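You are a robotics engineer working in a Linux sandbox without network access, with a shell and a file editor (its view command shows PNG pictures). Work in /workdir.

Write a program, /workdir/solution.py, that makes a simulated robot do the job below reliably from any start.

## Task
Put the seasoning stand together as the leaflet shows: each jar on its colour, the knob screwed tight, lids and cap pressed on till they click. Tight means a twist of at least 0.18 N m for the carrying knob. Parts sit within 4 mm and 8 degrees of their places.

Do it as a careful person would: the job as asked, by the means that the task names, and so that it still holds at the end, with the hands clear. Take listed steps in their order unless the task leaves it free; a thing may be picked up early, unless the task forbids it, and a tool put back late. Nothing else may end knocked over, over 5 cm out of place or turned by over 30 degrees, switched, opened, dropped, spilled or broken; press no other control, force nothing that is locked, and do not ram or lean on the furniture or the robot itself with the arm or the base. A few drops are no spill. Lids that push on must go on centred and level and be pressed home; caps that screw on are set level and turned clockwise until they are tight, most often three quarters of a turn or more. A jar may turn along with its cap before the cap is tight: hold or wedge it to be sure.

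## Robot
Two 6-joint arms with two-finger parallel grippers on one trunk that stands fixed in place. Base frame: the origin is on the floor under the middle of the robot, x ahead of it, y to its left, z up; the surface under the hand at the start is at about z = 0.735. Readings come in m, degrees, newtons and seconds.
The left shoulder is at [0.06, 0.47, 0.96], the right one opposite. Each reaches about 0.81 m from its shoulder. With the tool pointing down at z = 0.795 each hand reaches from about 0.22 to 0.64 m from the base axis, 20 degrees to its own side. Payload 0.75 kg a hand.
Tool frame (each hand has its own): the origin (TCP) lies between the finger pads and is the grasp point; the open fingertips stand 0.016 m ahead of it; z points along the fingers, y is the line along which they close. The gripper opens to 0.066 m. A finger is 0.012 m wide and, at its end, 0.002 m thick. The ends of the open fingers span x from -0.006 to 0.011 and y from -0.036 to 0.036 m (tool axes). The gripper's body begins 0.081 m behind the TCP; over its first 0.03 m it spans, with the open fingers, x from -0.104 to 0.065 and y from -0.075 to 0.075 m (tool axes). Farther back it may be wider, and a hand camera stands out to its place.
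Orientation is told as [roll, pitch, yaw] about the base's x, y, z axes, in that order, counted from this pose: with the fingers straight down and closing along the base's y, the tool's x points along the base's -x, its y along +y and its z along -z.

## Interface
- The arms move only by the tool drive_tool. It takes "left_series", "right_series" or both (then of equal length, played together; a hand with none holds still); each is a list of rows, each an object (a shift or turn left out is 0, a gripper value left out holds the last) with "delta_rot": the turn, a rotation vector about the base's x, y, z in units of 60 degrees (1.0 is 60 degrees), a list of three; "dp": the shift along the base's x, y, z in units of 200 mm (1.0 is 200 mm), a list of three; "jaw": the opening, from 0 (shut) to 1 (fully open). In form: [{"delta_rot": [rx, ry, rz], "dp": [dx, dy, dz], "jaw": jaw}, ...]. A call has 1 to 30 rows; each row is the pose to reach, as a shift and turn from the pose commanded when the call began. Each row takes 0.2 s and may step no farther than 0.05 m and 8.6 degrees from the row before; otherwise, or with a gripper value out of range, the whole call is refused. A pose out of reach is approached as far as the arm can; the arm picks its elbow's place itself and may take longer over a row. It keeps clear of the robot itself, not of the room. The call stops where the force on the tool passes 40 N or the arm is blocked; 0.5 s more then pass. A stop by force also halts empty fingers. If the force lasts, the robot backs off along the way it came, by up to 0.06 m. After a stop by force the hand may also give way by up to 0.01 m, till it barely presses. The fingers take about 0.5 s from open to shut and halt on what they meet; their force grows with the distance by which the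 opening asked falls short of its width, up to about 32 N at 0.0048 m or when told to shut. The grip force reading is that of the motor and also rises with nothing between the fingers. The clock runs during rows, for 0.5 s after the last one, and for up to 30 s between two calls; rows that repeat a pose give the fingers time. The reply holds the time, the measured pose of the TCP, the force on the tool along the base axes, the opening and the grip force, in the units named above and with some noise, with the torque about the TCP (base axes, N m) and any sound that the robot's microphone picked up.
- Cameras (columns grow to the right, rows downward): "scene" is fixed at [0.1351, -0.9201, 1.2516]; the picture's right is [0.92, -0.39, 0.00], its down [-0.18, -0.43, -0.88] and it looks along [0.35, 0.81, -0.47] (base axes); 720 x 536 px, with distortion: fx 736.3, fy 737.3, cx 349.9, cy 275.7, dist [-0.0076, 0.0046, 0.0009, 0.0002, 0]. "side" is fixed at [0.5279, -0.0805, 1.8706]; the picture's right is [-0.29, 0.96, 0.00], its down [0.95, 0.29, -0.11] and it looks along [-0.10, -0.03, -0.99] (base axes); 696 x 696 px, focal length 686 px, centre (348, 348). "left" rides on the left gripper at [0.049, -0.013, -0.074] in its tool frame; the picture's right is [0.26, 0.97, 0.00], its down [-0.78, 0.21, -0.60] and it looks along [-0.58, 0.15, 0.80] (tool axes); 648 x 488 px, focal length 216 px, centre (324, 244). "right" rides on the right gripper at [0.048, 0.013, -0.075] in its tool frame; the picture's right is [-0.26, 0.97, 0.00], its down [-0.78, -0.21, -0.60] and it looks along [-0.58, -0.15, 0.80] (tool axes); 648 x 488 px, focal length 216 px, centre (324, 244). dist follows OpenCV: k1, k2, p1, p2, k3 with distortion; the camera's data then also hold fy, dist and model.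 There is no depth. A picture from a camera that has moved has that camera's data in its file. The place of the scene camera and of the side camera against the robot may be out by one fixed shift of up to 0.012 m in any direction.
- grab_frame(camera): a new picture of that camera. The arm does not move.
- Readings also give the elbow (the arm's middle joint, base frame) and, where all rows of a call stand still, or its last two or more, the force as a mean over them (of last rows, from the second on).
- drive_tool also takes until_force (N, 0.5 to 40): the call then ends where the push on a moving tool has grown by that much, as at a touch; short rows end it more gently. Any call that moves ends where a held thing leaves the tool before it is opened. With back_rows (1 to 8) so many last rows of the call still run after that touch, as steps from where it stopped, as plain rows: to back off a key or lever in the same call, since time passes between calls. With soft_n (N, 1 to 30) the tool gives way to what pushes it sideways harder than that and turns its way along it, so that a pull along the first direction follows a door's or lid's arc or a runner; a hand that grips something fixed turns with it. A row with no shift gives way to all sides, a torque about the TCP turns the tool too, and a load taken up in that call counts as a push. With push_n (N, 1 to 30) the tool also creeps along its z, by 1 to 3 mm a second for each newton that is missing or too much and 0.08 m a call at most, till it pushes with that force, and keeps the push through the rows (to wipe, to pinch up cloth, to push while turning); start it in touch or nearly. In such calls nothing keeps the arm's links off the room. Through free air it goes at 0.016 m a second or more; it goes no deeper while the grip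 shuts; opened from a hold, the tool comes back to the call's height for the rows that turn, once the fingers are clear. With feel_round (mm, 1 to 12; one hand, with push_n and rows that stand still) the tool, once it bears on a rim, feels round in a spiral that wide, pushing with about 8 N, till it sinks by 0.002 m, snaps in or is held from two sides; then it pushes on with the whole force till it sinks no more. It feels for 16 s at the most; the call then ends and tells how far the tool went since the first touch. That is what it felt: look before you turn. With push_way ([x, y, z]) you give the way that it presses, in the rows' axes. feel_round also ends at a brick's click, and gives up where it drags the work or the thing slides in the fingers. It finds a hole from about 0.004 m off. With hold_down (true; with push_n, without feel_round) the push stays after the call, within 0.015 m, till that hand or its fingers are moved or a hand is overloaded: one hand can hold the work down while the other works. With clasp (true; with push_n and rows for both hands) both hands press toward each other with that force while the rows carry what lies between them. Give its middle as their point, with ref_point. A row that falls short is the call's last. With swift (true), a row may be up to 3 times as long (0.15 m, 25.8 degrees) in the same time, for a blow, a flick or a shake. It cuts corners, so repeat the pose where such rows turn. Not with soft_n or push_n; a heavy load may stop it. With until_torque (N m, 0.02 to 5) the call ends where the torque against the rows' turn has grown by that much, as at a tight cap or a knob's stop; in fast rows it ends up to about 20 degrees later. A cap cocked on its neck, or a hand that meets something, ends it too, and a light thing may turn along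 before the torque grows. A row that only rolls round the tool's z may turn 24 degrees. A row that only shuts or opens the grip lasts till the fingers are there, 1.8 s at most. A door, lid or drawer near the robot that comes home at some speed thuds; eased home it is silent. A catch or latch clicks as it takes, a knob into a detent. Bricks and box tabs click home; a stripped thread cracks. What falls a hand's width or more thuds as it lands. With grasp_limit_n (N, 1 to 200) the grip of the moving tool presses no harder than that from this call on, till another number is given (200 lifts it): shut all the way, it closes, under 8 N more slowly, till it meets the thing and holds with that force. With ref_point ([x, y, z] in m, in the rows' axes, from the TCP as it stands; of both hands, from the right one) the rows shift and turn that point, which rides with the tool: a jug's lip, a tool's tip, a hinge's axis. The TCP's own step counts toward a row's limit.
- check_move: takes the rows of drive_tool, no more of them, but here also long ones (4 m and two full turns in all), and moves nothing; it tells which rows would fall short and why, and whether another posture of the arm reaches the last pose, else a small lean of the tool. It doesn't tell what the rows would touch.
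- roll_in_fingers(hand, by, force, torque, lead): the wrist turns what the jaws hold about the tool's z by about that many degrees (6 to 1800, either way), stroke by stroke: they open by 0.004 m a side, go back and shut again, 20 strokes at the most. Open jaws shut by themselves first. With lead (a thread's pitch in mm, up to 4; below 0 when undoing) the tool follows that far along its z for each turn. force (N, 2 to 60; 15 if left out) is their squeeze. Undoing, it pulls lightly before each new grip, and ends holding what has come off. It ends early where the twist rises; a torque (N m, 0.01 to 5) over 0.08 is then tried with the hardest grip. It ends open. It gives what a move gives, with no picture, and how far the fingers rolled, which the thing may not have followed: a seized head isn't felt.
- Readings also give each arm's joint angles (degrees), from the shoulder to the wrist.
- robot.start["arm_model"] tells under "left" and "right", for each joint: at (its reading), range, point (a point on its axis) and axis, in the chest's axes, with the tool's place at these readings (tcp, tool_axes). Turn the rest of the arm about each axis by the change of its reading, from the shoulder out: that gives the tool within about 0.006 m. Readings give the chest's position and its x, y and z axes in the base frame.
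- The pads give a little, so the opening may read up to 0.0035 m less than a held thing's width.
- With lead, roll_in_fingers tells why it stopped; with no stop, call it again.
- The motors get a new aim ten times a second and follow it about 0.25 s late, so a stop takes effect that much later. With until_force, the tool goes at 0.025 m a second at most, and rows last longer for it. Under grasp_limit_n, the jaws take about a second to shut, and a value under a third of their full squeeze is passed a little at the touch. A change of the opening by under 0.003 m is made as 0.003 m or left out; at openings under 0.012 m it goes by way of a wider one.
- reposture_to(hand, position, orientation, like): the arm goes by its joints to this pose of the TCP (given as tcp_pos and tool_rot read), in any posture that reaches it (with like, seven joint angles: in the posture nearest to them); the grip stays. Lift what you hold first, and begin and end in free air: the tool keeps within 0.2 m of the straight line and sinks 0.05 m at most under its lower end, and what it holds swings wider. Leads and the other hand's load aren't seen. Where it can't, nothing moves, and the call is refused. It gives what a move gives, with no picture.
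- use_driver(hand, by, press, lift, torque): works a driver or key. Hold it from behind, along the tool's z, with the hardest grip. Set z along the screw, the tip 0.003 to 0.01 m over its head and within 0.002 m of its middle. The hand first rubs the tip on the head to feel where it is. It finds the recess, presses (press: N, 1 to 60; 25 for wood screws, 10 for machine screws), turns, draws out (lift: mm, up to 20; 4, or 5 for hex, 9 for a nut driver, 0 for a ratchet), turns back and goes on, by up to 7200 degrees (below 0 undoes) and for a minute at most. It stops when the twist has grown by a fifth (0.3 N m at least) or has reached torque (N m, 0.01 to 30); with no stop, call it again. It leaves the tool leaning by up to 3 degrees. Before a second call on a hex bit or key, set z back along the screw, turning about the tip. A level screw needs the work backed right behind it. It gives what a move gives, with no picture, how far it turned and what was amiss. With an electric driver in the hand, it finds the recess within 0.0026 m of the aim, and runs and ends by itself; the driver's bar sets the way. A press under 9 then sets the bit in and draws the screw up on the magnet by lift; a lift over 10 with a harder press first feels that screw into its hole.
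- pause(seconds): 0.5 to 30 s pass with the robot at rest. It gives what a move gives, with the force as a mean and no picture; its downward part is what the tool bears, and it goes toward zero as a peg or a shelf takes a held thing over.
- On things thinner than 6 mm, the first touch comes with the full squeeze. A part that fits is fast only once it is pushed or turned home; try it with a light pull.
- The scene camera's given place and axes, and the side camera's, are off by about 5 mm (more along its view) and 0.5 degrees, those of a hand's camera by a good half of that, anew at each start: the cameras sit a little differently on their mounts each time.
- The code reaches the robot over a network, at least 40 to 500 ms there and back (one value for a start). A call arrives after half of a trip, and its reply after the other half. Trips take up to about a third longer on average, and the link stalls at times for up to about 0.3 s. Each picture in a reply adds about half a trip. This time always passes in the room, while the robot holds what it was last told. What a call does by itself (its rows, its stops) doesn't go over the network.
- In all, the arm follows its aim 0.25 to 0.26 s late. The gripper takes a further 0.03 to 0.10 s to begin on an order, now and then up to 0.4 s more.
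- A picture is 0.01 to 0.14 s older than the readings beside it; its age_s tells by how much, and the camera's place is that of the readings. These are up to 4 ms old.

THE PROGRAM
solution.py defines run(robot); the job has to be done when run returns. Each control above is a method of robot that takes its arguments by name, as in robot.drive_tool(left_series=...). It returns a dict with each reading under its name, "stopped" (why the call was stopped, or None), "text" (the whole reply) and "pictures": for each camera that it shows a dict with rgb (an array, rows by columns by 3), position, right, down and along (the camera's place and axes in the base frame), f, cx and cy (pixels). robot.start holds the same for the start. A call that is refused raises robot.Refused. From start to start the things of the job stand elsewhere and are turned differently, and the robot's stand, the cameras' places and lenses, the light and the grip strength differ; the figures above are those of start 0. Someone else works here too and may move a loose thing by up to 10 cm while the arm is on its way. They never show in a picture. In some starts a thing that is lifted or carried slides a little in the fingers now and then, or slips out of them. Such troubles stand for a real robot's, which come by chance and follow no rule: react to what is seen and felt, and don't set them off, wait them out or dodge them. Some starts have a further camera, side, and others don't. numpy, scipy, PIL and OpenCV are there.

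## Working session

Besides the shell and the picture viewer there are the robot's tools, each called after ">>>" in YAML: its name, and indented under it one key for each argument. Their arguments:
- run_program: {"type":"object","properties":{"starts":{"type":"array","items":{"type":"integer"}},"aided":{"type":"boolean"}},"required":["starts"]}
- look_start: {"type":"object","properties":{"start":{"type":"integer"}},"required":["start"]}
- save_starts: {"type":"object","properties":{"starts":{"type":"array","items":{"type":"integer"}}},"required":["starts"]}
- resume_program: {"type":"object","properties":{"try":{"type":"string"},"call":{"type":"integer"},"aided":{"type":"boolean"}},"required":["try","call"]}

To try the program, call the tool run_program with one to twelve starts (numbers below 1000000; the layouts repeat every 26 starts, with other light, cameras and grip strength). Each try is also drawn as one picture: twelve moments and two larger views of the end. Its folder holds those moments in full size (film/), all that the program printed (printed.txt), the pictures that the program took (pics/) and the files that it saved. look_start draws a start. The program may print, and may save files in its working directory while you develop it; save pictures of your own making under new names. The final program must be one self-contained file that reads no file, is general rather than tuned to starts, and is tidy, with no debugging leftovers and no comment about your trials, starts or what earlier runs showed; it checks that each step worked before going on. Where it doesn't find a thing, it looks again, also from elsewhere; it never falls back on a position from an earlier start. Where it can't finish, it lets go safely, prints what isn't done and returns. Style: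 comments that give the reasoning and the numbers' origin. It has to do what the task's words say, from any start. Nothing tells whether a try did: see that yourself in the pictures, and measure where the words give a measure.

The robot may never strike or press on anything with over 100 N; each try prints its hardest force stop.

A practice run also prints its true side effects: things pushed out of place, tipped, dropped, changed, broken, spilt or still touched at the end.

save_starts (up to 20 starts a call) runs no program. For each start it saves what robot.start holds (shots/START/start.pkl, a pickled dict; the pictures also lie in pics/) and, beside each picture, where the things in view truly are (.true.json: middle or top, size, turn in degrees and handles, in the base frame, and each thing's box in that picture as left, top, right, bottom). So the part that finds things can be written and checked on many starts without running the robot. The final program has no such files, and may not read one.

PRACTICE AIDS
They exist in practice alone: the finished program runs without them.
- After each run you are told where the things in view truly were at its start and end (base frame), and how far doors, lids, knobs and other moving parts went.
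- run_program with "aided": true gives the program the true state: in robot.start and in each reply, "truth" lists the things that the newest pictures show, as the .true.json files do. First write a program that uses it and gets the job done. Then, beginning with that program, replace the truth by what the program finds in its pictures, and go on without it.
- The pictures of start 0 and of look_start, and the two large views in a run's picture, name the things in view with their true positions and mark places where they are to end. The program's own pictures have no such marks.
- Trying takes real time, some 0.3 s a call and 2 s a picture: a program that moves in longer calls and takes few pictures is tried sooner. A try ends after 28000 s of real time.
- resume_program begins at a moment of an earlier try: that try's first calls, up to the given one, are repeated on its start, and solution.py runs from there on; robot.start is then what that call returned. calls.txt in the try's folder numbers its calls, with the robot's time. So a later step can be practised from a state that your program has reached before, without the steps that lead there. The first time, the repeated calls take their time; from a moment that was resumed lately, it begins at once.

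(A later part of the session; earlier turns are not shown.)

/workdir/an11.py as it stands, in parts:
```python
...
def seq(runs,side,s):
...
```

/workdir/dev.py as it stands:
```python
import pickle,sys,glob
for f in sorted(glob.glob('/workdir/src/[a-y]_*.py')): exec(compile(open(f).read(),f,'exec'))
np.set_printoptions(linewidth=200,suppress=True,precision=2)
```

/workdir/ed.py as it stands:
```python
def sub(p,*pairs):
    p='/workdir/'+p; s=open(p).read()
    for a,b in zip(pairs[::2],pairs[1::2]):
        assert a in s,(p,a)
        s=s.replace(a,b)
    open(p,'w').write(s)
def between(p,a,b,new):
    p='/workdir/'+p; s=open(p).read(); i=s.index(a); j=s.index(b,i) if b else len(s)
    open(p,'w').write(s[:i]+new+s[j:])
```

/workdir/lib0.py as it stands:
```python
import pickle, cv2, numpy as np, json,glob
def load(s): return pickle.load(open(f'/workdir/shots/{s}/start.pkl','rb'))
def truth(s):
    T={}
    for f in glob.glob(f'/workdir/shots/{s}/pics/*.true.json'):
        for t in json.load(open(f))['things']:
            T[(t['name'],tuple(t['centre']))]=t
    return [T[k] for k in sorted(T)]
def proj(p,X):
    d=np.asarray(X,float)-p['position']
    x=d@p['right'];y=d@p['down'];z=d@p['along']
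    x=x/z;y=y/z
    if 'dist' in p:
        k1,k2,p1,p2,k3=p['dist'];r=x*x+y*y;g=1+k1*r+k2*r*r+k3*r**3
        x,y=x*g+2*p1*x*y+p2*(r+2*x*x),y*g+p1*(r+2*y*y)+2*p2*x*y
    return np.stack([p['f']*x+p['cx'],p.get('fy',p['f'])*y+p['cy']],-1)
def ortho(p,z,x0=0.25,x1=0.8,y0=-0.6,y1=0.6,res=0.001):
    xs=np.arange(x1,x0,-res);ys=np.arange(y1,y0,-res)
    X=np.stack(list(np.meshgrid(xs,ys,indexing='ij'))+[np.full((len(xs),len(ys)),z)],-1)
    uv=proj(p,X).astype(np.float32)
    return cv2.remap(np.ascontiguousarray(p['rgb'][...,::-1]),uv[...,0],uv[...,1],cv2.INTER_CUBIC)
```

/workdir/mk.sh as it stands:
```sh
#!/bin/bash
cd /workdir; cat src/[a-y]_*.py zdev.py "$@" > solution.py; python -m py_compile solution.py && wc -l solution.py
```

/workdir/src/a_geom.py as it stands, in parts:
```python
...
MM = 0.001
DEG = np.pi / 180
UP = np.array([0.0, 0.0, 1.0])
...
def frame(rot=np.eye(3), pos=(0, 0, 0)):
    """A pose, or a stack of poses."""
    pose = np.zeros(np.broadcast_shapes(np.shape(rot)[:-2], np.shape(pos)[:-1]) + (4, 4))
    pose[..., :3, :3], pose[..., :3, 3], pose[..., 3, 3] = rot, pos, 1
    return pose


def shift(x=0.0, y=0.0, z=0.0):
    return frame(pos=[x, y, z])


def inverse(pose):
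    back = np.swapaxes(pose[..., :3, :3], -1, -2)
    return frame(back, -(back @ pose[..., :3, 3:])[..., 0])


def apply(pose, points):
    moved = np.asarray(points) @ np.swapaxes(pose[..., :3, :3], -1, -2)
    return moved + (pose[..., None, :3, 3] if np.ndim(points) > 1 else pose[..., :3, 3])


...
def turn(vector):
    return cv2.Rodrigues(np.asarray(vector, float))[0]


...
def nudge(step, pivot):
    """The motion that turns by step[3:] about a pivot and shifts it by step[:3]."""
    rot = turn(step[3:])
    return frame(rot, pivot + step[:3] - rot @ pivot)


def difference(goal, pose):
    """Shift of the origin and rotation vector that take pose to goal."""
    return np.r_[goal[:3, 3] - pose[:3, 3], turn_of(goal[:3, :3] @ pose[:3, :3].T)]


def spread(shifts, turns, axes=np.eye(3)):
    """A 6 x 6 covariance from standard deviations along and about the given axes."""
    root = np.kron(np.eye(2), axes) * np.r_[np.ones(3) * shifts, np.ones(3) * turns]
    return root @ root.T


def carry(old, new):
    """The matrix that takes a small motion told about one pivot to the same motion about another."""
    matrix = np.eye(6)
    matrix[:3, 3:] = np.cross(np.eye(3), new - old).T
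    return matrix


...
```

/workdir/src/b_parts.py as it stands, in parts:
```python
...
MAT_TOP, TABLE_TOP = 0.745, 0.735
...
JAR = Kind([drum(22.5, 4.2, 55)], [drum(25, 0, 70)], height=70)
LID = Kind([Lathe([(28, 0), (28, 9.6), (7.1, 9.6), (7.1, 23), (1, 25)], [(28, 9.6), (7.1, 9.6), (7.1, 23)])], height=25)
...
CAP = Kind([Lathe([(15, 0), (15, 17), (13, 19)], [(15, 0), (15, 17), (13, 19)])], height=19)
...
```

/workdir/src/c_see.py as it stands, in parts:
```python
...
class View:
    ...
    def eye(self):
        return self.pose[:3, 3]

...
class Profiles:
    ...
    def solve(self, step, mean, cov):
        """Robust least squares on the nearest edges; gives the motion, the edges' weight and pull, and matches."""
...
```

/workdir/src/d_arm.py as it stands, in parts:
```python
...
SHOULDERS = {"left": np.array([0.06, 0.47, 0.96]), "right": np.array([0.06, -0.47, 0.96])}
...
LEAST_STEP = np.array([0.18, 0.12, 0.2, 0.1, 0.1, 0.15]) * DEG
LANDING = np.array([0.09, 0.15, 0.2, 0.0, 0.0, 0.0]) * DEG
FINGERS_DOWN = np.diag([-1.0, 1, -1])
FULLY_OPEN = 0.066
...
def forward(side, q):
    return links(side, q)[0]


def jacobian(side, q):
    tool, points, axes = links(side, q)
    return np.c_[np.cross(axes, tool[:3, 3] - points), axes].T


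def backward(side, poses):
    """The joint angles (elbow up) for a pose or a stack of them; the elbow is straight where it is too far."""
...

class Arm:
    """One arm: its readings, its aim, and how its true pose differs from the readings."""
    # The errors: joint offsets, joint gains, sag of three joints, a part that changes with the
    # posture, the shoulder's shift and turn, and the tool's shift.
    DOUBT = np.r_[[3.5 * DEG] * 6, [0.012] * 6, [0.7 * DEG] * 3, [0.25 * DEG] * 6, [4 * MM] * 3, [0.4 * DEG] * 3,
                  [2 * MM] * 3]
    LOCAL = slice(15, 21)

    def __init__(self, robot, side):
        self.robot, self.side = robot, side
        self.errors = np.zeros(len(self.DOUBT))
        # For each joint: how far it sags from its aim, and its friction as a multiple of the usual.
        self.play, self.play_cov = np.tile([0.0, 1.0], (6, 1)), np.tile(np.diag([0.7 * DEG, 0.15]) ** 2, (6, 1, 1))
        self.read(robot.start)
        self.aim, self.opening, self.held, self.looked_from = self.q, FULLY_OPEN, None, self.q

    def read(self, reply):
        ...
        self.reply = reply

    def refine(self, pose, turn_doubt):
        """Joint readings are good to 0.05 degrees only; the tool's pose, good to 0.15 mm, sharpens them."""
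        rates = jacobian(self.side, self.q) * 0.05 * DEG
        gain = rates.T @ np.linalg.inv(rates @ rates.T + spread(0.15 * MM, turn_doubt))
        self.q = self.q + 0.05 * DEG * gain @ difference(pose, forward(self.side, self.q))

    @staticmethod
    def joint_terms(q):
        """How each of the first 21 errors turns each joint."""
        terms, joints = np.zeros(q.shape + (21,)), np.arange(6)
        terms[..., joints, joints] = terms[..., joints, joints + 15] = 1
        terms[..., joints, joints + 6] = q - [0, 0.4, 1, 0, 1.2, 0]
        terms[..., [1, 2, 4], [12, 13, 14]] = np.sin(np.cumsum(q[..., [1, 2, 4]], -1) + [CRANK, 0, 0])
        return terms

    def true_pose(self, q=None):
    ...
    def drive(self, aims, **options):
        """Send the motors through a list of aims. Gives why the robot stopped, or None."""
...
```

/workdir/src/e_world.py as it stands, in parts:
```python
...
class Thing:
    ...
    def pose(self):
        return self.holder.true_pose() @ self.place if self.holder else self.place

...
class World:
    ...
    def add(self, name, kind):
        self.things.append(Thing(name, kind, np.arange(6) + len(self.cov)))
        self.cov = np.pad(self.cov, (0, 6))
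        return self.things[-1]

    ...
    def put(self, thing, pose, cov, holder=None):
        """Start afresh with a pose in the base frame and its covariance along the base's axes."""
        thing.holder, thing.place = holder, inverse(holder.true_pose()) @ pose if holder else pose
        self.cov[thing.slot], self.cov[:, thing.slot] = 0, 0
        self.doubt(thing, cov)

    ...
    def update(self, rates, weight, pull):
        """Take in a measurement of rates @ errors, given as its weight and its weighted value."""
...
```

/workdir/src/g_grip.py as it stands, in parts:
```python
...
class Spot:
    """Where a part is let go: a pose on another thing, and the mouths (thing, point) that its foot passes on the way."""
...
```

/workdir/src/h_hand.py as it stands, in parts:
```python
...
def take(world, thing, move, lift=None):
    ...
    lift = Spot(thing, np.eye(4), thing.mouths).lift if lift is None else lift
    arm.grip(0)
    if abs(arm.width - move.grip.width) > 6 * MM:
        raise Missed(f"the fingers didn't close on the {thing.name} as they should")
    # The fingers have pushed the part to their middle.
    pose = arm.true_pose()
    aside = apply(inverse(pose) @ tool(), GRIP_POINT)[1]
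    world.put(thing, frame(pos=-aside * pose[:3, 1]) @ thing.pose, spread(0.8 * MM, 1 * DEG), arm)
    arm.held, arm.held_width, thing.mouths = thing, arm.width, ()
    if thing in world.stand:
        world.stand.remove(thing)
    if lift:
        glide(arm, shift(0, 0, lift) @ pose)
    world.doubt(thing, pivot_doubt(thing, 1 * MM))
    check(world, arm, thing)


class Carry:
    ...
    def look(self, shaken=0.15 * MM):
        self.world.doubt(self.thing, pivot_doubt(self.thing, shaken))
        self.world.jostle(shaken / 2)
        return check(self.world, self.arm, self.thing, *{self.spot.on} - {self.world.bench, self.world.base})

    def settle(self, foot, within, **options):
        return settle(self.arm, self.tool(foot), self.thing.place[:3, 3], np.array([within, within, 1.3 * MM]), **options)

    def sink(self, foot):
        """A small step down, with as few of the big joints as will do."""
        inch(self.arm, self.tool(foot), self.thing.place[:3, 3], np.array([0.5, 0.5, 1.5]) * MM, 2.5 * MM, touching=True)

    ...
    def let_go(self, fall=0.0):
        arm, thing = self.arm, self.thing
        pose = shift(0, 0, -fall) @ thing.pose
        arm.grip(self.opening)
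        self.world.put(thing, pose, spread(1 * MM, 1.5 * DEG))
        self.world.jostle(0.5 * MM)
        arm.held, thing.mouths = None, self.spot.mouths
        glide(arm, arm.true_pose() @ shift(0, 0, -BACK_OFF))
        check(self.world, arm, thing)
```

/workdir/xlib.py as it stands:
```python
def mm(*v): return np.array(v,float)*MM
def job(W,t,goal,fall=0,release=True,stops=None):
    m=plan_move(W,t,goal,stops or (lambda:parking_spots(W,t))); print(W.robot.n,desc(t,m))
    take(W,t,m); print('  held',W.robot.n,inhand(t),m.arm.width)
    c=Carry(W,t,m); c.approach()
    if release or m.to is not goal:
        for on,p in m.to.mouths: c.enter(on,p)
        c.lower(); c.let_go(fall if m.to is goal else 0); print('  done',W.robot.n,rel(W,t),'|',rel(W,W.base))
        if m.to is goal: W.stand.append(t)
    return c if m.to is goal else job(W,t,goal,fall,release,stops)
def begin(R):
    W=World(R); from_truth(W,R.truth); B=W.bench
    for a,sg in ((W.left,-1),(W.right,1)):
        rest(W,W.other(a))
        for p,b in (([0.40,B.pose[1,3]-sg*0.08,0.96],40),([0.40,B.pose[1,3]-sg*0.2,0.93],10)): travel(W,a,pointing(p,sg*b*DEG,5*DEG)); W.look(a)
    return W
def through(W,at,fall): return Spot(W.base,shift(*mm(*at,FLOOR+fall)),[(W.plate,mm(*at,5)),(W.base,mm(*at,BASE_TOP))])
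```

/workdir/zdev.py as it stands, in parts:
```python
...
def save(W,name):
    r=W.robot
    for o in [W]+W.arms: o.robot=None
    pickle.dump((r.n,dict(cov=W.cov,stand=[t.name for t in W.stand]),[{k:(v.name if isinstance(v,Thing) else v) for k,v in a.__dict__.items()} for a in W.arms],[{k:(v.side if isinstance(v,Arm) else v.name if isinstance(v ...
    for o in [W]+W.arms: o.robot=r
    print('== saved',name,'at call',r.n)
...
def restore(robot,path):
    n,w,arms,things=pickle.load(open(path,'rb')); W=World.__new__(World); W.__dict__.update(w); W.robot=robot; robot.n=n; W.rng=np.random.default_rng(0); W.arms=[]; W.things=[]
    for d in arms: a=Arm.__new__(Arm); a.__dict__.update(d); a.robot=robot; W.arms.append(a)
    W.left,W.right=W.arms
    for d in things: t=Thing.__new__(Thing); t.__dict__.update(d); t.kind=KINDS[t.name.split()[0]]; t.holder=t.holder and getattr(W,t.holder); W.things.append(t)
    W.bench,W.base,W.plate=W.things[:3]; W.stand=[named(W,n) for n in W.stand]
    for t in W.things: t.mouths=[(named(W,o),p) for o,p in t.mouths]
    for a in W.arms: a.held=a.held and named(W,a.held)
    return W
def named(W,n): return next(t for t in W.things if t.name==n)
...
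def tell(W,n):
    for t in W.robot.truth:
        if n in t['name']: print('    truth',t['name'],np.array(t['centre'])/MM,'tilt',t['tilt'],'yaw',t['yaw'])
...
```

```bash
cd /workdir; export OMP_NUM_THREADS=1 OPENBLAS_NUM_THREADS=1; python - <<'E'
from ed import *
sub('src/d_arm.py','''FINGERS_DOWN = np''','''GIVE = 1 / np.array([43, 265, 227, 10, 37, 10.4])  # how far each joint yields, in rad per N m
FINGERS_DOWN = np''',
'''class Arm:
    """One arm''','''class Drive:
    """The pose that an arm is commanded to, and how far its joints stay behind that (a Kalman filter).

    Rows count from the commanded pose, which the readings don't tell. So that is estimated too, along
    with the load, each joint's sag per metre of lever, a remainder, and its friction as a multiple of the usual.
    """
    POSE, LOAD, REST = slice(0, 6), 6, np.arange(13, 19)

    def __init__(self, side, q):
        self.side = side
        self.state = np.r_[np.zeros(7), np.array([0, 2.5, 1.5, 0.3, 0.8, 0]) * DEG, np.zeros(6), np.ones(6)]
        self.cov = np.diag(np.r_[np.zeros(7), [0.7 * DEG] * 6, [0.15 * DEG] * 6, [0.2] * 6] ** 2)
        self.restart(q)

    def slack(self, q):
        """How far friction makes a sliding joint trail its aim as a rule; at the shoulder it grows with the reach."""
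        reach = np.linalg.norm((forward(self.side, q)[:3, 3] - SHOULDERS[self.side])[:2])
        return np.array([0.26, 0.1 + 1.4 * reach, 0.38, 0.05, 0.07, 0.19]) * DEG

    def rates(self, q, ways):
        lever = jacobian(self.side, q)[2]
        return np.c_[np.zeros((6, 6)), GIVE * lever, np.diag(lever), np.eye(6), np.diag(ways * self.slack(q))]

    def lead(self, q, ways=0):
        """How far ahead to aim joints that slide these ways (+1, -1, or 0 to stay)."""
        return self.rates(q, ways) @ self.state

    def by_pose(self, q):
        """How the joints turn for a shift along the base's axes and a turn about the tool's."""
        axes = np.eye(6)
        axes[3:, 3:] = forward(self.side, q)[:3, :3]
        return np.linalg.solve(jacobian(self.side, q), axes)

    def restart(self, q):
        """After a stop the robot holds on where it is, with an aim anywhere within the joints' play."""
        self.pose = forward(self.side, q + self.lead(q))
        root = np.linalg.inv(self.by_pose(q)) * np.array([0.5, 0.8, 0.6, 1.2, 0.8, 1.2]) * DEG
        self.cov[self.POSE], self.cov[:, self.POSE] = 0, 0
        self.cov[self.POSE, self.POSE] = root @ root.T

    def weigh(self, newtons):
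        self.cov[self.LOAD], self.cov[:, self.LOAD] = 0, 0
        self.state[self.LOAD], self.cov[self.LOAD, self.LOAD] = newtons, newtons ** 2

    def learn(self, q, moved, ways):
        """Take in where the joints landed in free air. One that stuck has more friction than it was given."""
        slid = np.abs(moved) > 0.07 * DEG
        ways = np.where(slid & ((ways == 0) | (np.abs(moved).max() < 2 * DEG)), np.sign(moved), ways)
        self.cov[self.REST, self.REST] += (0.005 * np.linalg.norm(moved) + 0.02 * DEG) ** 2
        rates = self.rates(q, ways)
        surprise = backward(self.side, self.pose) - q + 0.15 * DEG * ways * ~slid * (LANDING > 0) - rates @ self.state
        rates[:, self.POSE] = -self.by_pose(q)
        link = self.cov @ rates.T
        scatter = rates @ link + np.diag((0.2 * DEG + (ways == 0) * self.slack(q)) ** 2)
        if surprise @ np.linalg.solve(scatter, surprise) > 50:  # something is in the way
            self.cov[self.POSE, self.POSE] += spread(1 * MM, 0.3 * DEG)
            return
        gain = link @ np.linalg.inv(scatter)
        step = gain @ surprise
        self.cov = self.cov - gain @ link.T
        self.pose = frame(self.pose[:3, :3] @ turn(step[3:6]), self.pose[:3, 3] + step[:3])
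        self.state[6:] += step[6:]


class Arm:
    """One arm''',
'''        # For each joint: how far it sags from its aim, and its friction as a multiple of the usual.
        self.play, self.play_cov = np.tile([0.0, 1.0], (6, 1)), np.tile(np.diag([0.7 * DEG, 0.15]) ** 2, (6, 1, 1))
        self.read(robot.start)
        self.aim, self.opening, self.held, self.looked_from = self.q, FULLY_OPEN, None, self.q
''','''        self.read(robot.start)
        self.drive, self.opening, self.held, self.looked_from = Drive(side, self.q), FULLY_OPEN, None, self.q
''')
between('src/d_arm.py','''    @staticmethod
    def slack(q):''',None,'''    def send(self, aims, **options):
        """Send the motors through a list of poses. Gives why the robot stopped, or None."""
        poses = [self.drive.pose]
        for aim in aims:  # a row may be 50 mm and 8.6 degrees long
            start, step = poses[-1], difference(aim, poses[-1])
            count = int(max(np.linalg.norm(step[:3]) / (48 * MM), np.linalg.norm(step[3:]) / (8.3 * DEG))) + 1
            poses += [nudge(step * k / count, start[:3, 3]) @ start for k in range(1, count + 1)]
        for first in range(0, len(poses) - 1, 30):
            part = poses[first + 1:first + 31]
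            steps = [difference(pose, poses[first]) for pose in part]
            rows = [{"dp": (step[:3] / 0.2).tolist(), "delta_rot": (step[3:] / (60 * DEG)).tolist(),
                     "jaw": float(self.opening / FULLY_OPEN)} for step in steps]
            self.read(self.robot.drive_tool(**{self.side + "_series": rows}, **options))
            self.drive.pose = part[-1]
            if self.reply["stopped"] or "out of reach" in self.reply["text"]:
                self.drive.restart(self.q)
                return self.reply["stopped"] or "out of reach"
        return None

    def follow(self, path, touching=False, **options):
        """Take the joints through a list of postures, each aimed ahead by its sag and, if it is to move, its friction."""
        was, turned_at, ways, aims = self.q, self.q, np.zeros(6), []
        for q in path:
            gone = q - turned_at
            fresh = (np.abs(gone) > 0.6 * LEAST_STEP) | (gone * ways > 0)
            ways, turned_at = np.where(fresh, np.sign(gone), ways), np.where(fresh, q, turned_at)
            aims.append(turned_at + self.drive.lead(q, ways))
        stopped = self.send(forward(self.side, np.array(aims)), **options)
        if not stopped and not touching:
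            self.drive.learn(self.q, self.q - was, ways)
        return stopped

    def grip(self, opening, **options):
        self.opening = float(np.clip(opening, 0, FULLY_OPEN))
        return self.send([self.drive.pose] * 2, **options)
''')
E
cat > an13.py <<'E'
from an11 import *
np.set_printoptions(precision=2)
for runs,side,s in [(['011_start1','012_start1','013_start1'],'right',1),(['011_start1','012_start1','013_start1'],'left',1),(['011_start9'],'right',9),(['011_start9'],'left',9),(['009_start8'],'right',8),(['009_start20'],'right',20)]:
    D=seq(runs,side,s); dr=Drive(side,D[0]['q']); E=[]; held=False
    for p,d in zip(D,D[1:]):
        if d['n']>386: break
        if d['stop']: dr.restart(d['q']); continue
        st=difference(d['cmd'],p['cmd']); dr.pose=frame(turn(st[3:])@dr.pose[:3,:3],dr.pose[:3,3]+st[:3])
        h=d['jaw']<0.01
        if h!=held: dr.weigh(0.7*h); held=h
        if np.abs(d['dq']).max()<3*DEG or (h and 90<d['n']<256 and s==1 and side=='right'): continue
        ways=np.sign(d['last'])*(np.abs(d['last'])>0.1*DEG)
        e=(backward(side,dr.pose)-d['q']-dr.lead(d['q'],ways)); E.append(np.r_[e/DEG,jacobian(side,d['q'])[:3]@e/MM])
        if s==1 and side=='right' and d['n']>250 or len(E)<3: print('  ',d['n'],E[-1],dr.state[6].round(1))
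        dr.learn(d['q'],d['dq'],ways)
    print(runs,side,len(E),np.sqrt((np.array(E)**2).mean(0)),dr.state[7:13]/DEG,dr.state[-6:])
E
python an13.py
```

```text
   1 [-0.52 -0.35  0.09  0.07  0.18 -0.5  -0.94 -1.85  0.8 ] 0.0
   7 [ 0.35  0.17 -0.53 -0.01  0.02  0.32 -0.29  3.67  1.36] 0.0
   251 [-0.26  0.99 -2.88  0.62  2.07  0.86  2.91  2.3   5.98] 0.0
   256 [ 0.02 -0.06 -0.9  -0.31  0.41  0.94  1.92  0.65  5.31] 0.0
   257 [ 0.3  -0.42  0.68 -0.54 -0.03  0.35 -3.18 -0.05  0.22] 0.0
   259 [-0.1  -0.12  0.27  0.03 -0.27 -0.27 -0.2  -0.86 -0.22] 0.0
   261 [ 0.05 -0.21  0.44 -0.17  0.02  0.15 -2.1  -0.79 -0.26] 0.0
   264 [-0.04 -0.27  0.01  0.07  0.09 -0.05  0.23 -0.06  2.2 ] 0.7
   266 [-0.05 -0.14  0.83 -0.02 -0.32 -0.01 -1.64 -3.31 -2.79] 0.9
   268 [ 0.38 -0.17  0.44  0.24 -0.46 -0.04 -3.73  1.52 -0.45] 0.8
   270 [-0.04 -0.07 -0.03 -0.05  0.32 -0.02 -0.02 -0.89  0.61] 0.0
   272 [-0.04  0.45  0.4   0.14 -0.37  0.04 -0.24  0.28 -3.78] 0.0
   323 [-0.09 -0.24 -0.29 -0.3   0.08 -0.12  2.22 -1.12  3.38] 0.0
   327 [ 0.13 -0.05 -0.1  -0.18  0.14  0.27  0.22  0.8   0.81] 0.0
   330 [-0.03 -0.29  0.07 -0.02  0.11 -0.03 -0.17 -0.33  1.96] 0.7
   332 [ 0.09  0.19 -0.48 -0.01  0.24  0.3   0.45  1.43  0.69] 0.8
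   344 [-0.02 -0.34  0.72  0.33 -0.38 -0.55 -1.75 -0.45 -0.41] 0.8
   371 [-0.1   0.02  0.57 -0.04 -0.02 -0.24 -1.54 -2.54 -3.44] 0.0
   373 [-0.22 -0.3   0.3   0.05 -0.   -0.25 -0.21 -1.81  1.05] 0.0
   375 [-0.2   0.03 -0.22  0.18 -0.15 -0.25  1.89  0.41  0.26] 0.0
   377 [-0.03  0.09 -0.33 -0.21  0.25  0.27  1.43 -0.12  0.62] 0.0
   381 [-0.05 -0.29  0.16  0.08  0.04  0.05 -0.38 -0.35  1.42] 0.7
   383 [ 0.01 -4.01  7.86  0.34 -3.81  0.94 -0.98 -0.51  0.76] 0.8
   384 [ 0.21 -2.24  4.56  0.04 -2.67  0.73 -2.2   1.33 -0.37] 0.8
   386 [ 0.18  1.21 -1.36 -0.06  0.68  0.16 -1.44  0.98 -5.6 ] 0.8
['011_start1', '012_start1', '013_start1'] right 67 [0.14 0.63 1.24 0.22 0.68 0.34 1.3  1.13 1.95] [ 0.    2.31  1.47  0.43  0.69 -0.  ] [1.03 0.95 1.19 1.   1.19 1.09]
   2 [ 0.16 -0.35  0.23 -0.13 -0.19  0.35  0.85  0.69  2.26] 0.0
   4 [-0.16 -0.06  0.15  0.06 -0.01 -0.68 -1.23 -0.33 -0.31] 0.0
['011_start1', '012_start1', '013_start1'] left 18 [0.17 0.3  0.36 0.18 0.38 0.35 1.54 1.36 2.28] [0.   2.6  1.77 0.29 0.76 0.  ] [0.94 0.93 1.03 1.01 1.16 1.07]
   1 [-0.16  0.03 -0.16  0.25  0.26 -0.27 -0.16  0.27  0.69] 0.0
   7 [-0.05 -0.23  0.09 -0.23 -0.31  0.04  1.27 -0.46  1.37] 0.0
['011_start9'] right 32 [0.13 0.16 0.2  0.22 0.24 0.23 0.95 1.02 0.83] [0.   2.23 1.63 0.27 0.75 0.  ] [0.95 0.93 1.04 0.98 1.07 1.  ]
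   2 [-0.01  1.86 -5.07 -0.14  2.74  0.25  0.05 -1.03  7.12] 0.0
   4 [ 0.16  0.15  0.65  0.24 -0.34 -0.47  0.58  2.69 -4.77] 0.0
['011_start9'] left 9 [0.17 0.64 1.72 0.25 0.95 0.27 1.2  1.61 3.29] [ 0.    2.84  1.24  0.34  0.83 -0.  ] [1.01 0.94 0.91 1.01 1.04 1.04]
   2 [ 0.11 -0.39  0.39  0.04 -0.51 -0.29 -0.64  1.04  1.86] 0.0
   14 [-0.24  0.37 -0.42  0.19  0.53  0.    1.03 -1.33 -1.5 ] 0.0
['009_start8'] right 20 [0.17 0.43 0.42 0.13 0.31 0.23 1.59 1.41 5.52] [ 0.    2.33  1.49  0.29  0.87 -0.  ] [1.11 0.81 1.3  0.99 1.18 0.94]
   2 [-0.01 -0.29  0.2   0.22 -0.34 -0.25 -0.03  0.73  1.91] 0.0
   14 [-0.14 -0.12  0.24 -0.01 -0.05  0.19  0.33 -1.58 -0.26] 0.0
['009_start20'] right 20 [0.23 0.47 0.43 0.17 0.23 0.24 1.96 1.66 6.24] [0.   2.39 1.45 0.29 0.85 0.  ] [1.09 0.9  1.2  1.01 1.05 0.84]
```

```bash
cd /workdir; export OMP_NUM_THREADS=1 OPENBLAS_NUM_THREADS=1; python - <<'E'
from ed import *
sub('src/d_arm.py','''    def grip(self, opening, **options):''','''    def push(self, q, point, force, rows=3):
        """Aim the joints past a posture by as much as they yield under a force at a point of the tool frame.

        Simply aiming the tool deeper would push sideways too, for the arm is much softer in some directions.
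        """
        tool = forward(self.side, q)
        torques = (carry(tool[:3, 3], apply(tool, point)) @ jacobian(self.side, q))[:3].T @ force
        ways = np.tanh(GIVE * torques / (0.2 * DEG))
        aims = np.linspace(backward(self.side, self.drive.pose), q + self.drive.lead(q, ways) + GIVE * torques, rows + 1)
        return self.send(forward(self.side, aims[1:]))

    def grip(self, opening, **options):''')
sub('src/h_hand.py','''    arm.held, arm.held_width, thing.mouths = thing, arm.width, ()
''','''    arm.held, arm.held_width, thing.mouths = thing, arm.width, ()
    arm.drive.weigh(0.6)
''','''        arm.grip(self.opening)
''','''        arm.grip(self.opening)
        arm.drive.weigh(0)
''')
sub('zdev.py',"[{k:(v.name if isinstance(v,Thing) else v) for k,v in a.__dict__.items()} for a in W.arms]","[{k:(v.name if isinstance(v,Thing) else v.__dict__ if isinstance(v,Drive) else v) for k,v in a.__dict__.items()} for a in W.arms]",
"""    for d in arms: a=Arm.__new__(Arm); a.__dict__.update(d); a.robot=robot; W.arms.append(a)
""","""    for d in arms:
        a=Arm.__new__(Arm); a.__dict__.update(d); a.robot=robot; W.arms.append(a); a.drive=Drive(a.side,a.q)
        if 'drive' in d: a.drive.__dict__.update(d['drive'])
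""")
E
cat > x6.py <<'E'
def trial(W,t,on,z0,z1):
    R=W.robot
    goal=Spot(on,shift(0,0,z0*MM),[(on,mm(0,0,z0))])
    c=job(W,t,goal,release=False); a=c.arm
    def say(tag): 
        p=inverse(on.pose)@t.pose; print(' ',R.n,tag,'foot',p[:3,3]/MM,'tilt',np.arcsin(p[:2,2])/DEG,'F',a.force.round(),'lag',(backward(a.side,a.drive.pose)-a.q-a.drive.lead(a.q))/DEG)
    for _ in range(2):
        ok=c.settle(apply(on.pose,mm(0,0,z0+3)),0.7*MM,tries=3); c.look(); say('hover %s'%ok)
    save(W,'hover')
    for z in range(z0,z1-1,-3):
        c.sink(apply(on.pose,mm(0,0,z))); say('sink %d'%z)
    c.look(0.7*MM); say('look'); tell(W,on.name)
    q=a.q
    for F in (3,6,10,14,18,22,26,30):
        st=a.push(q,t.place[:3,3],-F*UP); say('push %d'%F)
        if st: break
    c.look(0.7*MM); say('look')
    a.push(a.q,t.place[:3,3],0*UP); say('relax')
    c.let_go(); say('free'); print([ (x['name'],x['centre'],x['foot_top_z'],x['tilt']) for x in R.truth if np.linalg.norm(np.array(x['centre'][:2])-on.pose[:2,3])<0.03])
def main(R):
    W=begin(R); B=W.base
    s0=abs(R.start['right_tcp_pos'][0]-0.3739)<0.002
    if s0:
        cap=W.add('cap',CAP); W.put(cap,shift(0.6283,-0.0677,MAT_TOP),spread([2*MM,2*MM,0.4*MM],[0.3*DEG,0.3*DEG,0]))
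        pot=named(W,'pot'); job(W,pot,Spot(W.bench,inverse(W.bench.pose)@shift(0.345,-0.13,TABLE_TOP)))
        W.stand.remove(pot)
        trial(W,cap,pot,72,48)
    else:
        jar=min([t for t in W.things if t.kind is JAR and t.pose[2,2]>0.99],key=lambda t:np.linalg.norm(t.pose[:2,3]-[0.42,-0.33]))
        lids=sorted([t for t in W.things if t.kind is LID and t.pose[2,2]>0.99],key=lambda t:np.linalg.norm(t.pose[:2,3]-[0.2,-0.45]))
        trial(W,lids[0],jar,74,56)
E
./mk.sh xlib.py x6.py
```

```text
1518 solution.py
```

>>> run_program:
  starts: [0,1,20]
  aided: true

```text
start 0: the program ran to its end; ended at 88 s after 65 calls; force stops 0; side effects: none; picture: runs/014_start0/film.png
truly, at the start (base frame, m): bamboo spacer middle [0.375, -0.25, 0.745], turned -82.0 degrees; bamboo guard plate middle [0.595, 0.229, 0.763], turned -90.0 degrees; chilli jar middle [0.419, -0.31, 0.78], turned -52.0 degrees; sugar jar middle [0.405, -0.473, 0.78], turned 106.0 degrees; peanut jar middle [0.528, -0.311, 0.78], turned -90.0 degrees; pickle jar middle [0.524, -0.414, 0.78], turned -74.0 degrees; bamboo spoon middle [0.445, 0.319, 0.796], turned -90.0 degrees; bamboo spoon middle [0.445, 0.259, 0.796], turned -90.0 degrees; bamboo spoon middle [0.445, 0.199, 0.796], turned -90.0 degrees; bamboo spoon middle [0.445, 0.139, 0.796], turned -90.0 degrees; toothpick pot middle [0.61, 0.044, 0.78], turned -162.0 degrees; carrying knob middle [0.51, -0.231, 0.79], turned -90.0 degrees; jar lid middle [0.602, -0.13, 0.757], turned -179.0 degrees; jar lid middle [0.648, -0.24, 0.757], turned -89.0 degrees; jar lid middle [0.625, -0.311, 0.757], turned -90.0 degrees; jar lid middle [0.643, -0.468, 0.757], turned -154.0 degrees
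truly, at the end (base frame, m): bamboo spacer middle [0.375, -0.25, 0.745], turned -82.0 degrees; bamboo guard plate middle [0.595, 0.229, 0.763], turned -90.0 degrees; chilli jar middle [0.419, -0.31, 0.78], turned -52.0 degrees; sugar jar middle [0.405, -0.473, 0.78], turned 106.0 degrees; peanut jar middle [0.528, -0.311, 0.78], turned -90.0 degrees; pickle jar middle [0.524, -0.414, 0.78], turned -74.0 degrees; bamboo spoon middle [0.445, 0.319, 0.796], turned -90.0 degrees; bamboo spoon middle [0.445, 0.259, 0.796], turned -90.0 degrees; bamboo spoon middle [0.445, 0.199, 0.796], turned -90.0 degrees; bamboo spoon middle [0.445, 0.139, 0.796], turned -90.0 degrees; toothpick pot middle [0.315, -0.156, 0.749], turned -145.0 degrees; carrying knob middle [0.51, -0.231, 0.79], turned -90.0 degrees; jar lid middle [0.602, -0.13, 0.757], turned -179.0 degrees; jar lid middle [0.648, -0.24, 0.757], turned -89.0 degrees; jar lid middle [0.625, -0.311, 0.757], turned -90.0 degrees; jar lid middle [0.643, -0.468, 0.757], turned -154.0 degrees
 -0.5 75.5] tilt [0.1 0.5] F [-1. -3. -1.] lag [-0.   0.   0.  -0.1 -0.1 -0.3]
  42 hover True foot [-0.6 -0.5 75.5] tilt [0.1 0.4] F [-1. -3. -1.] lag [-0.   0.1  0.  -0.2 -0.1 -0.3]
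== saved hover at call 42
  43 sink 72 foot [ 0.3 -0.9 71.1] tilt [0.  0.7] F [-2. -5.  2.] lag [ 0.   0.5  0.  -0.  -0.2 -0.1]
  44 sink 69 foot [ 0.  -0.8 70.9] tilt [0.1 0.7] F [-2. -3. -1.] lag [-0.  -0.   0.   0.1 -0.4  0. ]
  45 sink 66 foot [ 0.5 -0.  70.7] tilt [0.1 0.5] F [-4. -6.  7.] lag [ 0.   1.2  0.  -0.  -0.5  0.5]
  46 sink 63 foot [ 1.4  1.5 71. ] tilt [-0.2  0.4] F [-3. -5. 10.] lag [-0.   1.4  0.2  0.3 -0.7  0.7]
  47 sink 60 foot [ 1.4  2.9 69.5] tilt [-0.4  0.1] F [-4. -4. 12.] lag [-0.1  1.6  0.2  0.5 -0.6  0.4]
  48 sink 57 foot [ 1.7  2.2 64.2] tilt [-0.8  0.7] F [-4. -6. 10.] lag [-0.1  1.2  0.3  0.7 -0.7  0.3]
  49 sink 54 foot [ 1.8  2.6 64.1] tilt [-1.3  0.9] F [-4. -4. 15.] lag [-0.2  1.6  0.2  0.8 -0.9  0.3]
  50 sink 51 foot [ 2.3  3.1 63.8] tilt [-1.9  1.1] F [-4. -5. 16.] lag [-0.2  1.9  0.2  0.9 -1.   0.3]
  51 sink 48 foot [ 3.4  5.2 63.7] tilt [-1.5  0.9] F [-5. -7. 18.] lag [-0.6  1.9  0.6  1.5 -1.4 -0. ]
  52 look foot [ 2.3  5.2 64.2] tilt [ 0.1 -0.2] F [-5. -7. 18.] lag [-0.7  2.   0.5  1.4 -1.4 -0.1]
    truth toothpick pot [ 350. -126.  770.] tilt 1 yaw 180.0
  53 push 3 foot [ 1.9  4.7 64. ] tilt [ 0.4 -0.2] F [ 0. -1. 10.] lag [ 0.1  0.8  0.5  1.4 -0.6  0. ]
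  54 push 6 foot [ 1.4  4.6 63.9] tilt [ 1.1 -0.8] F [ 4.  2. 14.] lag [ 0.4  1.4  0.8  2.2 -0.9  0. ]
   [55] > heard: snap
  55 push 10 foot [-0.4  4.2 63. ] tilt [ 2.3 -1.6] F [ 3. -0. 19.] lag [ 0.8  2.1  1.   3.1 -1.1  0. ]
  56 push 14 foot [-5.1  4.7 62.9] tilt [ 3.5 -2.4] F [ 3. -1. 27.] lag [ 0.8  2.8  1.3  3.8 -1.5  0. ]
  57 push 18 foot [-14.6   9.   57.7] tilt [ 5.7 -4.1] F [ 3.  4. 26.] lag [ 0.6  3.2  1.6  3.5 -0.8 -0. ]
  58 push 22 foot [-39.8  -4.6  24.7] tilt [10.4 -2. ] F [-1. -2.  6.] lag [-0.2  0.8  0.5  0.6 -0.4 -0.1]
  59 push 26 foot [-45.2  -5.5  19.5] tilt [11.8 -2.5] F [ 0. -0.  6.] lag [-0.1  0.9  0.6  1.1 -0.5 -0.1]
  60 push 30 foot [-52.4  -7.   13. ] tilt [13.6 -3.1] F [1. 1. 7.] lag [-0.   0.9  0.6  1.2 -0.4 -0.1]
  61 look foot [-47.2 -14.7  16.1] tilt [-0.9 16.4] F [1. 1. 7.] lag [-0.   0.9  0.5  1.1 -0.4 -0.1]
  62 relax foot [-47.  -15.3  16.1] tilt [-1.  16.7] F [-1. -2. -0.] lag [ 0.  -0.1  0.1  0.  -0.2  0. ]
  65 free foot [-51.4 -12.8   7.5] tilt [ 1.8 14.3] F [ 1. -0. -5.] lag [ 0.2 -0.8 -0.3  0.  -0.1 -0.3]
[]
calls 65 real 125 cpu 4

start 1: the program ran to its end; ended at 59 s after 46 calls; force stops 0; side effects: none; picture: runs/014_start1/film.png
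truly, at the start (base frame, m): bamboo spacer middle [0.362, -0.197, 0.75], turned -116.0 degrees; bamboo guard plate middle [0.595, 0.229, 0.763], turned -90.0 degrees; chilli jar middle [0.364, -0.262, 0.77], turned 75.0 degrees; sugar jar middle [0.443, -0.444, 0.78], turned -144.0 degrees; peanut jar middle [0.528, -0.311, 0.78], turned -90.0 degrees; pickle jar middle [0.543, -0.403, 0.78], turned -154.0 degrees; bamboo spoon middle [0.445, 0.319, 0.796], turned -90.0 degrees; bamboo spoon middle [0.445, 0.259, 0.796], turned -90.0 degrees; bamboo spoon middle [0.445, 0.199, 0.796], turned -90.0 degrees; bamboo spoon middle [0.445, 0.139, 0.796], turned -90.0 degrees; toothpick pot middle [0.66, 0.057, 0.78], turned -99.0 degrees; carrying knob middle [0.51, -0.231, 0.79], turned -90.0 degrees; jar lid middle [0.643, -0.126, 0.757], turned 10.0 degrees; jar lid middle [0.624, -0.234, 0.757], turned -157.0 degrees; jar lid middle [0.625, -0.311, 0.757], turned -90.0 degrees; jar lid middle [0.634, -0.454, 0.757], turned -115.0 degrees
truly, at the end (base frame, m): bamboo spacer middle [0.362, -0.197, 0.75], turned -116.0 degrees; bamboo guard plate middle [0.595, 0.229, 0.763], turned -90.0 degrees; chilli jar middle [0.365, -0.261, 0.77], turned 75.0 degrees; sugar jar middle [0.443, -0.444, 0.78], turned -144.0 degrees; peanut jar middle [0.528, -0.311, 0.78], turned -90.0 degrees; pickle jar middle [0.543, -0.403, 0.78], turned -154.0 degrees; bamboo spoon middle [0.445, 0.319, 0.796], turned -90.0 degrees; bamboo spoon middle [0.445, 0.259, 0.796], turned -90.0 degrees; bamboo spoon middle [0.445, 0.199, 0.796], turned -90.0 degrees; bamboo spoon middle [0.445, 0.139, 0.796], turned -90.0 degrees; toothpick pot middle [0.66, 0.057, 0.78], turned -99.0 degrees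; carrying knob middle [0.51, -0.231, 0.79], turned -90.0 degrees; jar lid middle [0.643, -0.126, 0.757], turned 10.0 degrees; jar lid middle [0.624, -0.234, 0.757], turned -157.0 degrees; jar lid middle [0.625, -0.311, 0.757], turned -90.0 degrees; jar lid middle [0.365, -0.261, 0.81], turned -86.0 degrees
2. 58.  3.] op 30 cost 2.0 to [ 364. -262.  809.] z1.0
  held 19 foot [ 7.  -0.4 28.1] axis [ -7.    1.8 -82.8] 0.0145
  24 hover True foot [ 0.1 -0.1 77.8] tilt [-0.  -0.3] F [-2. -1. -1.] lag [-0.1  0.  -0.   0.2  0.1 -0.1]
  25 hover True foot [ 0.1 -0.1 77.7] tilt [-0.  -0.5] F [-2. -1. -1.] lag [-0.1  0.  -0.1  0.2  0.2 -0.1]
== saved hover at call 25
  26 sink 74 foot [ 1.5  1.  73.3] tilt [-0.  -0.7] F [-2. -1.  3.] lag [ 0.1  0.4  0.1 -0.2  0.4  0.4]
  27 sink 71 foot [ 0.8  1.1 70.2] tilt [ 0.3 -0.6] F [-3. -3.  1.] lag [-0.   0.4  0.  -0.1  0.5  0. ]
  28 sink 68 foot [ 1.   1.3 66.8] tilt [ 0.4 -0.5] F [-1. -1.  2.] lag [-0.   0.3  0.  -0.2  0.6  0.3]
  29 sink 65 foot [ 0.5  0.9 63.4] tilt [ 0.6 -0.4] F [-3. -3.  1.] lag [ 0.   0.3 -0.  -0.2  0.6  0.3]
  30 sink 62 foot [ 1.   0.3 63.3] tilt [ 0.5 -0.2] F [-0. -0.  0.] lag [-0.  -0.   0.   0.1  0.3  0.1]
  31 sink 59 foot [ 2.3  1.2 61.4] tilt [ 0.3 -0.3] F [-5. -4. 10.] lag [ 0.   0.9  0.1  0.2  0.2 -0.1]
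  32 sink 56 foot [ 2.5  1.3 61.1] tilt [ 0.3 -0.3] F [-4. -4. 14.] lag [ 0.   1.3  0.   0.2  0.  -0.3]
  33 look foot [ 1.6  1.3 61.2] tilt [ 0.6 -0.6] F [-4. -4. 14.] lag [-0.   1.3 -0.   0.2  0.  -0.4]
    truth chilli jar [ 364. -262.  770.] tilt 0 yaw 75.0
  34 push 3 foot [ 2.1  1.2 61.3] tilt [ 0.6 -0.6] F [-0. -0. 11.] lag [0.1 0.7 0.5 0.1 0.1 0. ]
  35 push 6 foot [ 1.8  0.9 60.9] tilt [ 0.7 -0.7] F [-2. -3. 11.] lag [0.1 1.  0.7 0.2 0.3 0.1]
   [36] > heard: snap
  36 push 10 foot [ 1.4  0.4 60. ] tilt [ 0.8 -0.7] F [-1. -2. 14.] lag [0.2 1.3 0.8 0.2 0.6 0.2]
  37 push 14 foot [ 1.4  0.5 60. ] tilt [ 0.7 -0.8] F [ 3. -0. 18.] lag [0.2 1.6 1.  0.4 0.8 0.2]
  38 push 18 foot [ 1.3  0.6 59.7] tilt [ 0.8 -1. ] F [ 2. -0. 20.] lag [0.3 1.9 1.2 0.3 1.  0.4]
  39 push 22 foot [ 1.   0.5 58.7] tilt [ 0.9 -0.9] F [ 1. -2. 21.] lag [0.3 2.1 1.4 0.4 1.2 0.4]
  40 push 26 foot [ 0.9  0.4 58.6] tilt [ 1. -1.] F [ 4.  1. 26.] lag [ 0.3  2.4  1.7  0.6  1.3 -0.2]
  41 push 30 foot [ 0.8  0.4 58.6] tilt [ 1.  -1.1] F [ 6.  2. 28.] lag [ 0.4  2.7  1.9  0.5  1.4 -0.1]
  42 look foot [ 1.   0.8 60.2] tilt [ 0.2 -2.3] F [ 6.  2. 28.] lag [ 0.4  2.8  1.9  0.5  1.4 -0.1]
  43 relax foot [ 2.1  1.2 60.4] tilt [-0.1 -2.4] F [-3. -2.  2.] lag [ 0.   0.   0.   0.1  0.3 -0.1]
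  46 free foot [ 1.5  1.1 60. ] tilt [ 0.9 -1.9] F [-1. -0. -5.] lag [ 0.3 -0.5 -0.5 -0.2  0.4  0. ]
[('chilli jar', [0.365, -0.261, 0.77], [0.735, 0.805], 0), ('jar lid', [0.365, -0.261, 0.81], [0.797, 0.822], 0)]
calls 46 real 80 cpu 2

start 20: the program ran to its end; ended at 70 s after 48 calls; force stops 0; side effects: none; picture: runs/014_start20/film.png
truly, at the start (base frame, m): bamboo spacer middle [0.363, -0.24, 0.75], turned -101.0 degrees; bamboo guard plate middle [0.595, 0.229, 0.763], turned -90.0 degrees; chilli jar middle [0.413, -0.311, 0.78], turned 106.0 degrees; sugar jar middle [0.434, -0.43, 0.78], turned 146.0 degrees; peanut jar middle [0.528, -0.311, 0.78], turned -90.0 degrees; pickle jar middle [0.528, -0.401, 0.78], turned -90.0 degrees; bamboo spoon middle [0.445, 0.319, 0.796], turned -90.0 degrees; bamboo spoon middle [0.445, 0.259, 0.796], turned -90.0 degrees; bamboo spoon middle [0.445, 0.199, 0.796], turned -90.0 degrees; bamboo spoon middle [0.445, 0.139, 0.796], turned -90.0 degrees; toothpick pot middle [0.596, 0.048, 0.78], turned -100.0 degrees; carrying knob middle [0.51, -0.231, 0.79], turned -90.0 degrees; jar lid middle [0.625, -0.131, 0.757], turned -90.0 degrees; jar lid middle [0.625, -0.221, 0.757], turned -90.0 degrees; jar lid middle [0.617, -0.328, 0.757], turned -165.0 degrees; jar lid middle [0.618, -0.446, 0.757], turned 128.0 degrees
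truly, at the end (base frame, m): bamboo spacer middle [0.363, -0.24, 0.75], turned -101.0 degrees; bamboo guard plate middle [0.595, 0.229, 0.763], turned -90.0 degrees; chilli jar middle [0.414, -0.311, 0.78], turned 108.0 degrees; sugar jar middle [0.434, -0.43, 0.78], turned 146.0 degrees; peanut jar middle [0.528, -0.311, 0.78], turned -90.0 degrees; pickle jar middle [0.528, -0.401, 0.78], turned -90.0 degrees; bamboo spoon middle [0.445, 0.319, 0.796], turned -90.0 degrees; bamboo spoon middle [0.445, 0.259, 0.796], turned -90.0 degrees; bamboo spoon middle [0.445, 0.199, 0.796], turned -90.0 degrees; bamboo spoon middle [0.445, 0.139, 0.796], turned -90.0 degrees; toothpick pot middle [0.596, 0.048, 0.78], turned -100.0 degrees; carrying knob middle [0.51, -0.231, 0.79], turned -90.0 degrees; jar lid middle [0.625, -0.131, 0.757], turned -90.0 degrees; jar lid middle [0.625, -0.221, 0.757], turned -90.0 degrees; jar lid middle [0.617, -0.328, 0.757], turned -165.0 degrees; jar lid middle [0.414, -0.311, 0.82], turned 158.0 degrees
59.  2.] op 30 cost 2.0 to [ 413. -311.  819.] z1.0
  held 19 foot [ 5.4 -0.1 27.3] axis [ -6.9  -0.5 -83.1] 0.0146
  25 hover False foot [ 1.2 -0.2 77.4] tilt [-0.2 -0. ] F [ 0. -0. -1.] lag [-0.  -0.1  0.   0.3 -0.  -0.1]
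  27 hover True foot [ 0.2 -0.1 77.4] tilt [-0.  -0.1] F [-3. -2. -1.] lag [-0.   0.  -0.   0.1  0.1 -0.3]
== saved hover at call 27
  28 sink 74 foot [ 1.1 -0.4 73.6] tilt [-0.  0.] F [-4. -2.  2.] lag [0.  0.5 0.  0.2 0.1 0. ]
  29 sink 71 foot [-0.4 -0.2 70.2] tilt [0.6 0. ] F [-5. -1.  1.] lag [ 0.   0.5  0.   0.  -0.1 -0.2]
  30 sink 68 foot [ 0.3 -0.1 67.7] tilt [0.6 0. ] F [-3. -2.  2.] lag [ 0.   0.5  0.   0.  -0.   0. ]
  31 sink 65 foot [ 0.6  0.3 64.6] tilt [0.7 0.1] F [-4. -2.  2.] lag [-0.   0.5 -0.   0.1  0.1 -0.3]
  32 sink 62 foot [ 1.2 -0.1 62.7] tilt [0.6 0.2] F [-3. -2.  4.] lag [ 0.   0.7 -0.   0.2  0.1  0. ]
  33 sink 59 foot [ 1.5  0.6 62.3] tilt [0.7 0.1] F [-7. -3.  8.] lag [ 0.   1.   0.1  0.1 -0.2  0. ]
  34 sink 56 foot [ 2.9  1.3 62.3] tilt [ 0.6 -0. ] F [-4. -2. 14.] lag [ 0.   1.4  0.3 -0.1 -0.3  0.1]
  35 look foot [ 2.2  1.2 62.3] tilt [ 0.9 -0.3] F [-4. -2. 14.] lag [-0.   1.4  0.3 -0.  -0.3  0. ]
    truth chilli jar [ 414. -310.  780.] tilt 1 yaw 107.0
  36 push 3 foot [ 2.1  0.9 62.3] tilt [ 1.  -0.3] F [-1.  0.  7.] lag [ 0.1  0.8  0.5 -0.  -0.   0.1]
  37 push 6 foot [ 1.7  0.2 62.1] tilt [ 1.1 -0.2] F [-1. -1. 10.] lag [ 0.1  1.1  0.7  0.  -0.   0.1]
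  38 push 10 foot [ 1.7  0.1 61.7] tilt [ 1.1 -0.3] F [-0. -1. 13.] lag [ 0.2  1.4  0.9 -0.   0.1  0.1]
   [39] > heard: snap
  39 push 14 foot [ 0.8 -0.5 60.9] tilt [ 1.3 -0.1] F [-3. -2. 16.] lag [0.2 1.7 1.1 0.1 0.2 0. ]
  40 push 18 foot [ 1.  -0.7 60.8] tilt [ 1.2 -0.2] F [ 3.  0. 20.] lag [0.2 2.  1.3 0.1 0.3 0. ]
  41 push 22 foot [ 0.9 -0.6 60.5] tilt [ 1.3 -0.3] F [ 1.  0. 24.] lag [0.3 2.3 1.6 0.  0.4 0.1]
  42 push 26 foot [ 0.8 -0.7 60.4] tilt [ 1.3 -0.2] F [-0. -1. 23.] lag [ 0.2  2.6  1.8  0.2  0.4 -0.1]
  43 push 30 foot [ 0.8 -0.7 60.4] tilt [ 1.3 -0.3] F [-1. -2. 28.] lag [ 0.2  3.   2.   0.2  0.5 -0.2]
  44 look foot [ 0.8 -0.  61. ] tilt [ 0.3 -0.7] F [-1. -2. 28.] lag [ 0.2  3.   2.   0.2  0.4 -0.3]
  45 relax foot [ 0.1 -0.4 60.9] tilt [ 0.6 -0.6] F [ 0. -0. -3.] lag [ 0.  -0.1  0.1 -0.1 -0.3  0. ]
  48 free foot [ 0.4 -0.4 61.8] tilt [1.5 0.5] F [ 0.  1. -4.] lag [-0.  -0.7 -0.2  0.1 -0.2  0. ]
[('chilli jar', [0.414, -0.311, 0.78], [0.745, 0.815], 0), ('jar lid', [0.414, -0.311, 0.82], [0.807, 0.832], 0)]
calls 48 real 118 cpu 2
```

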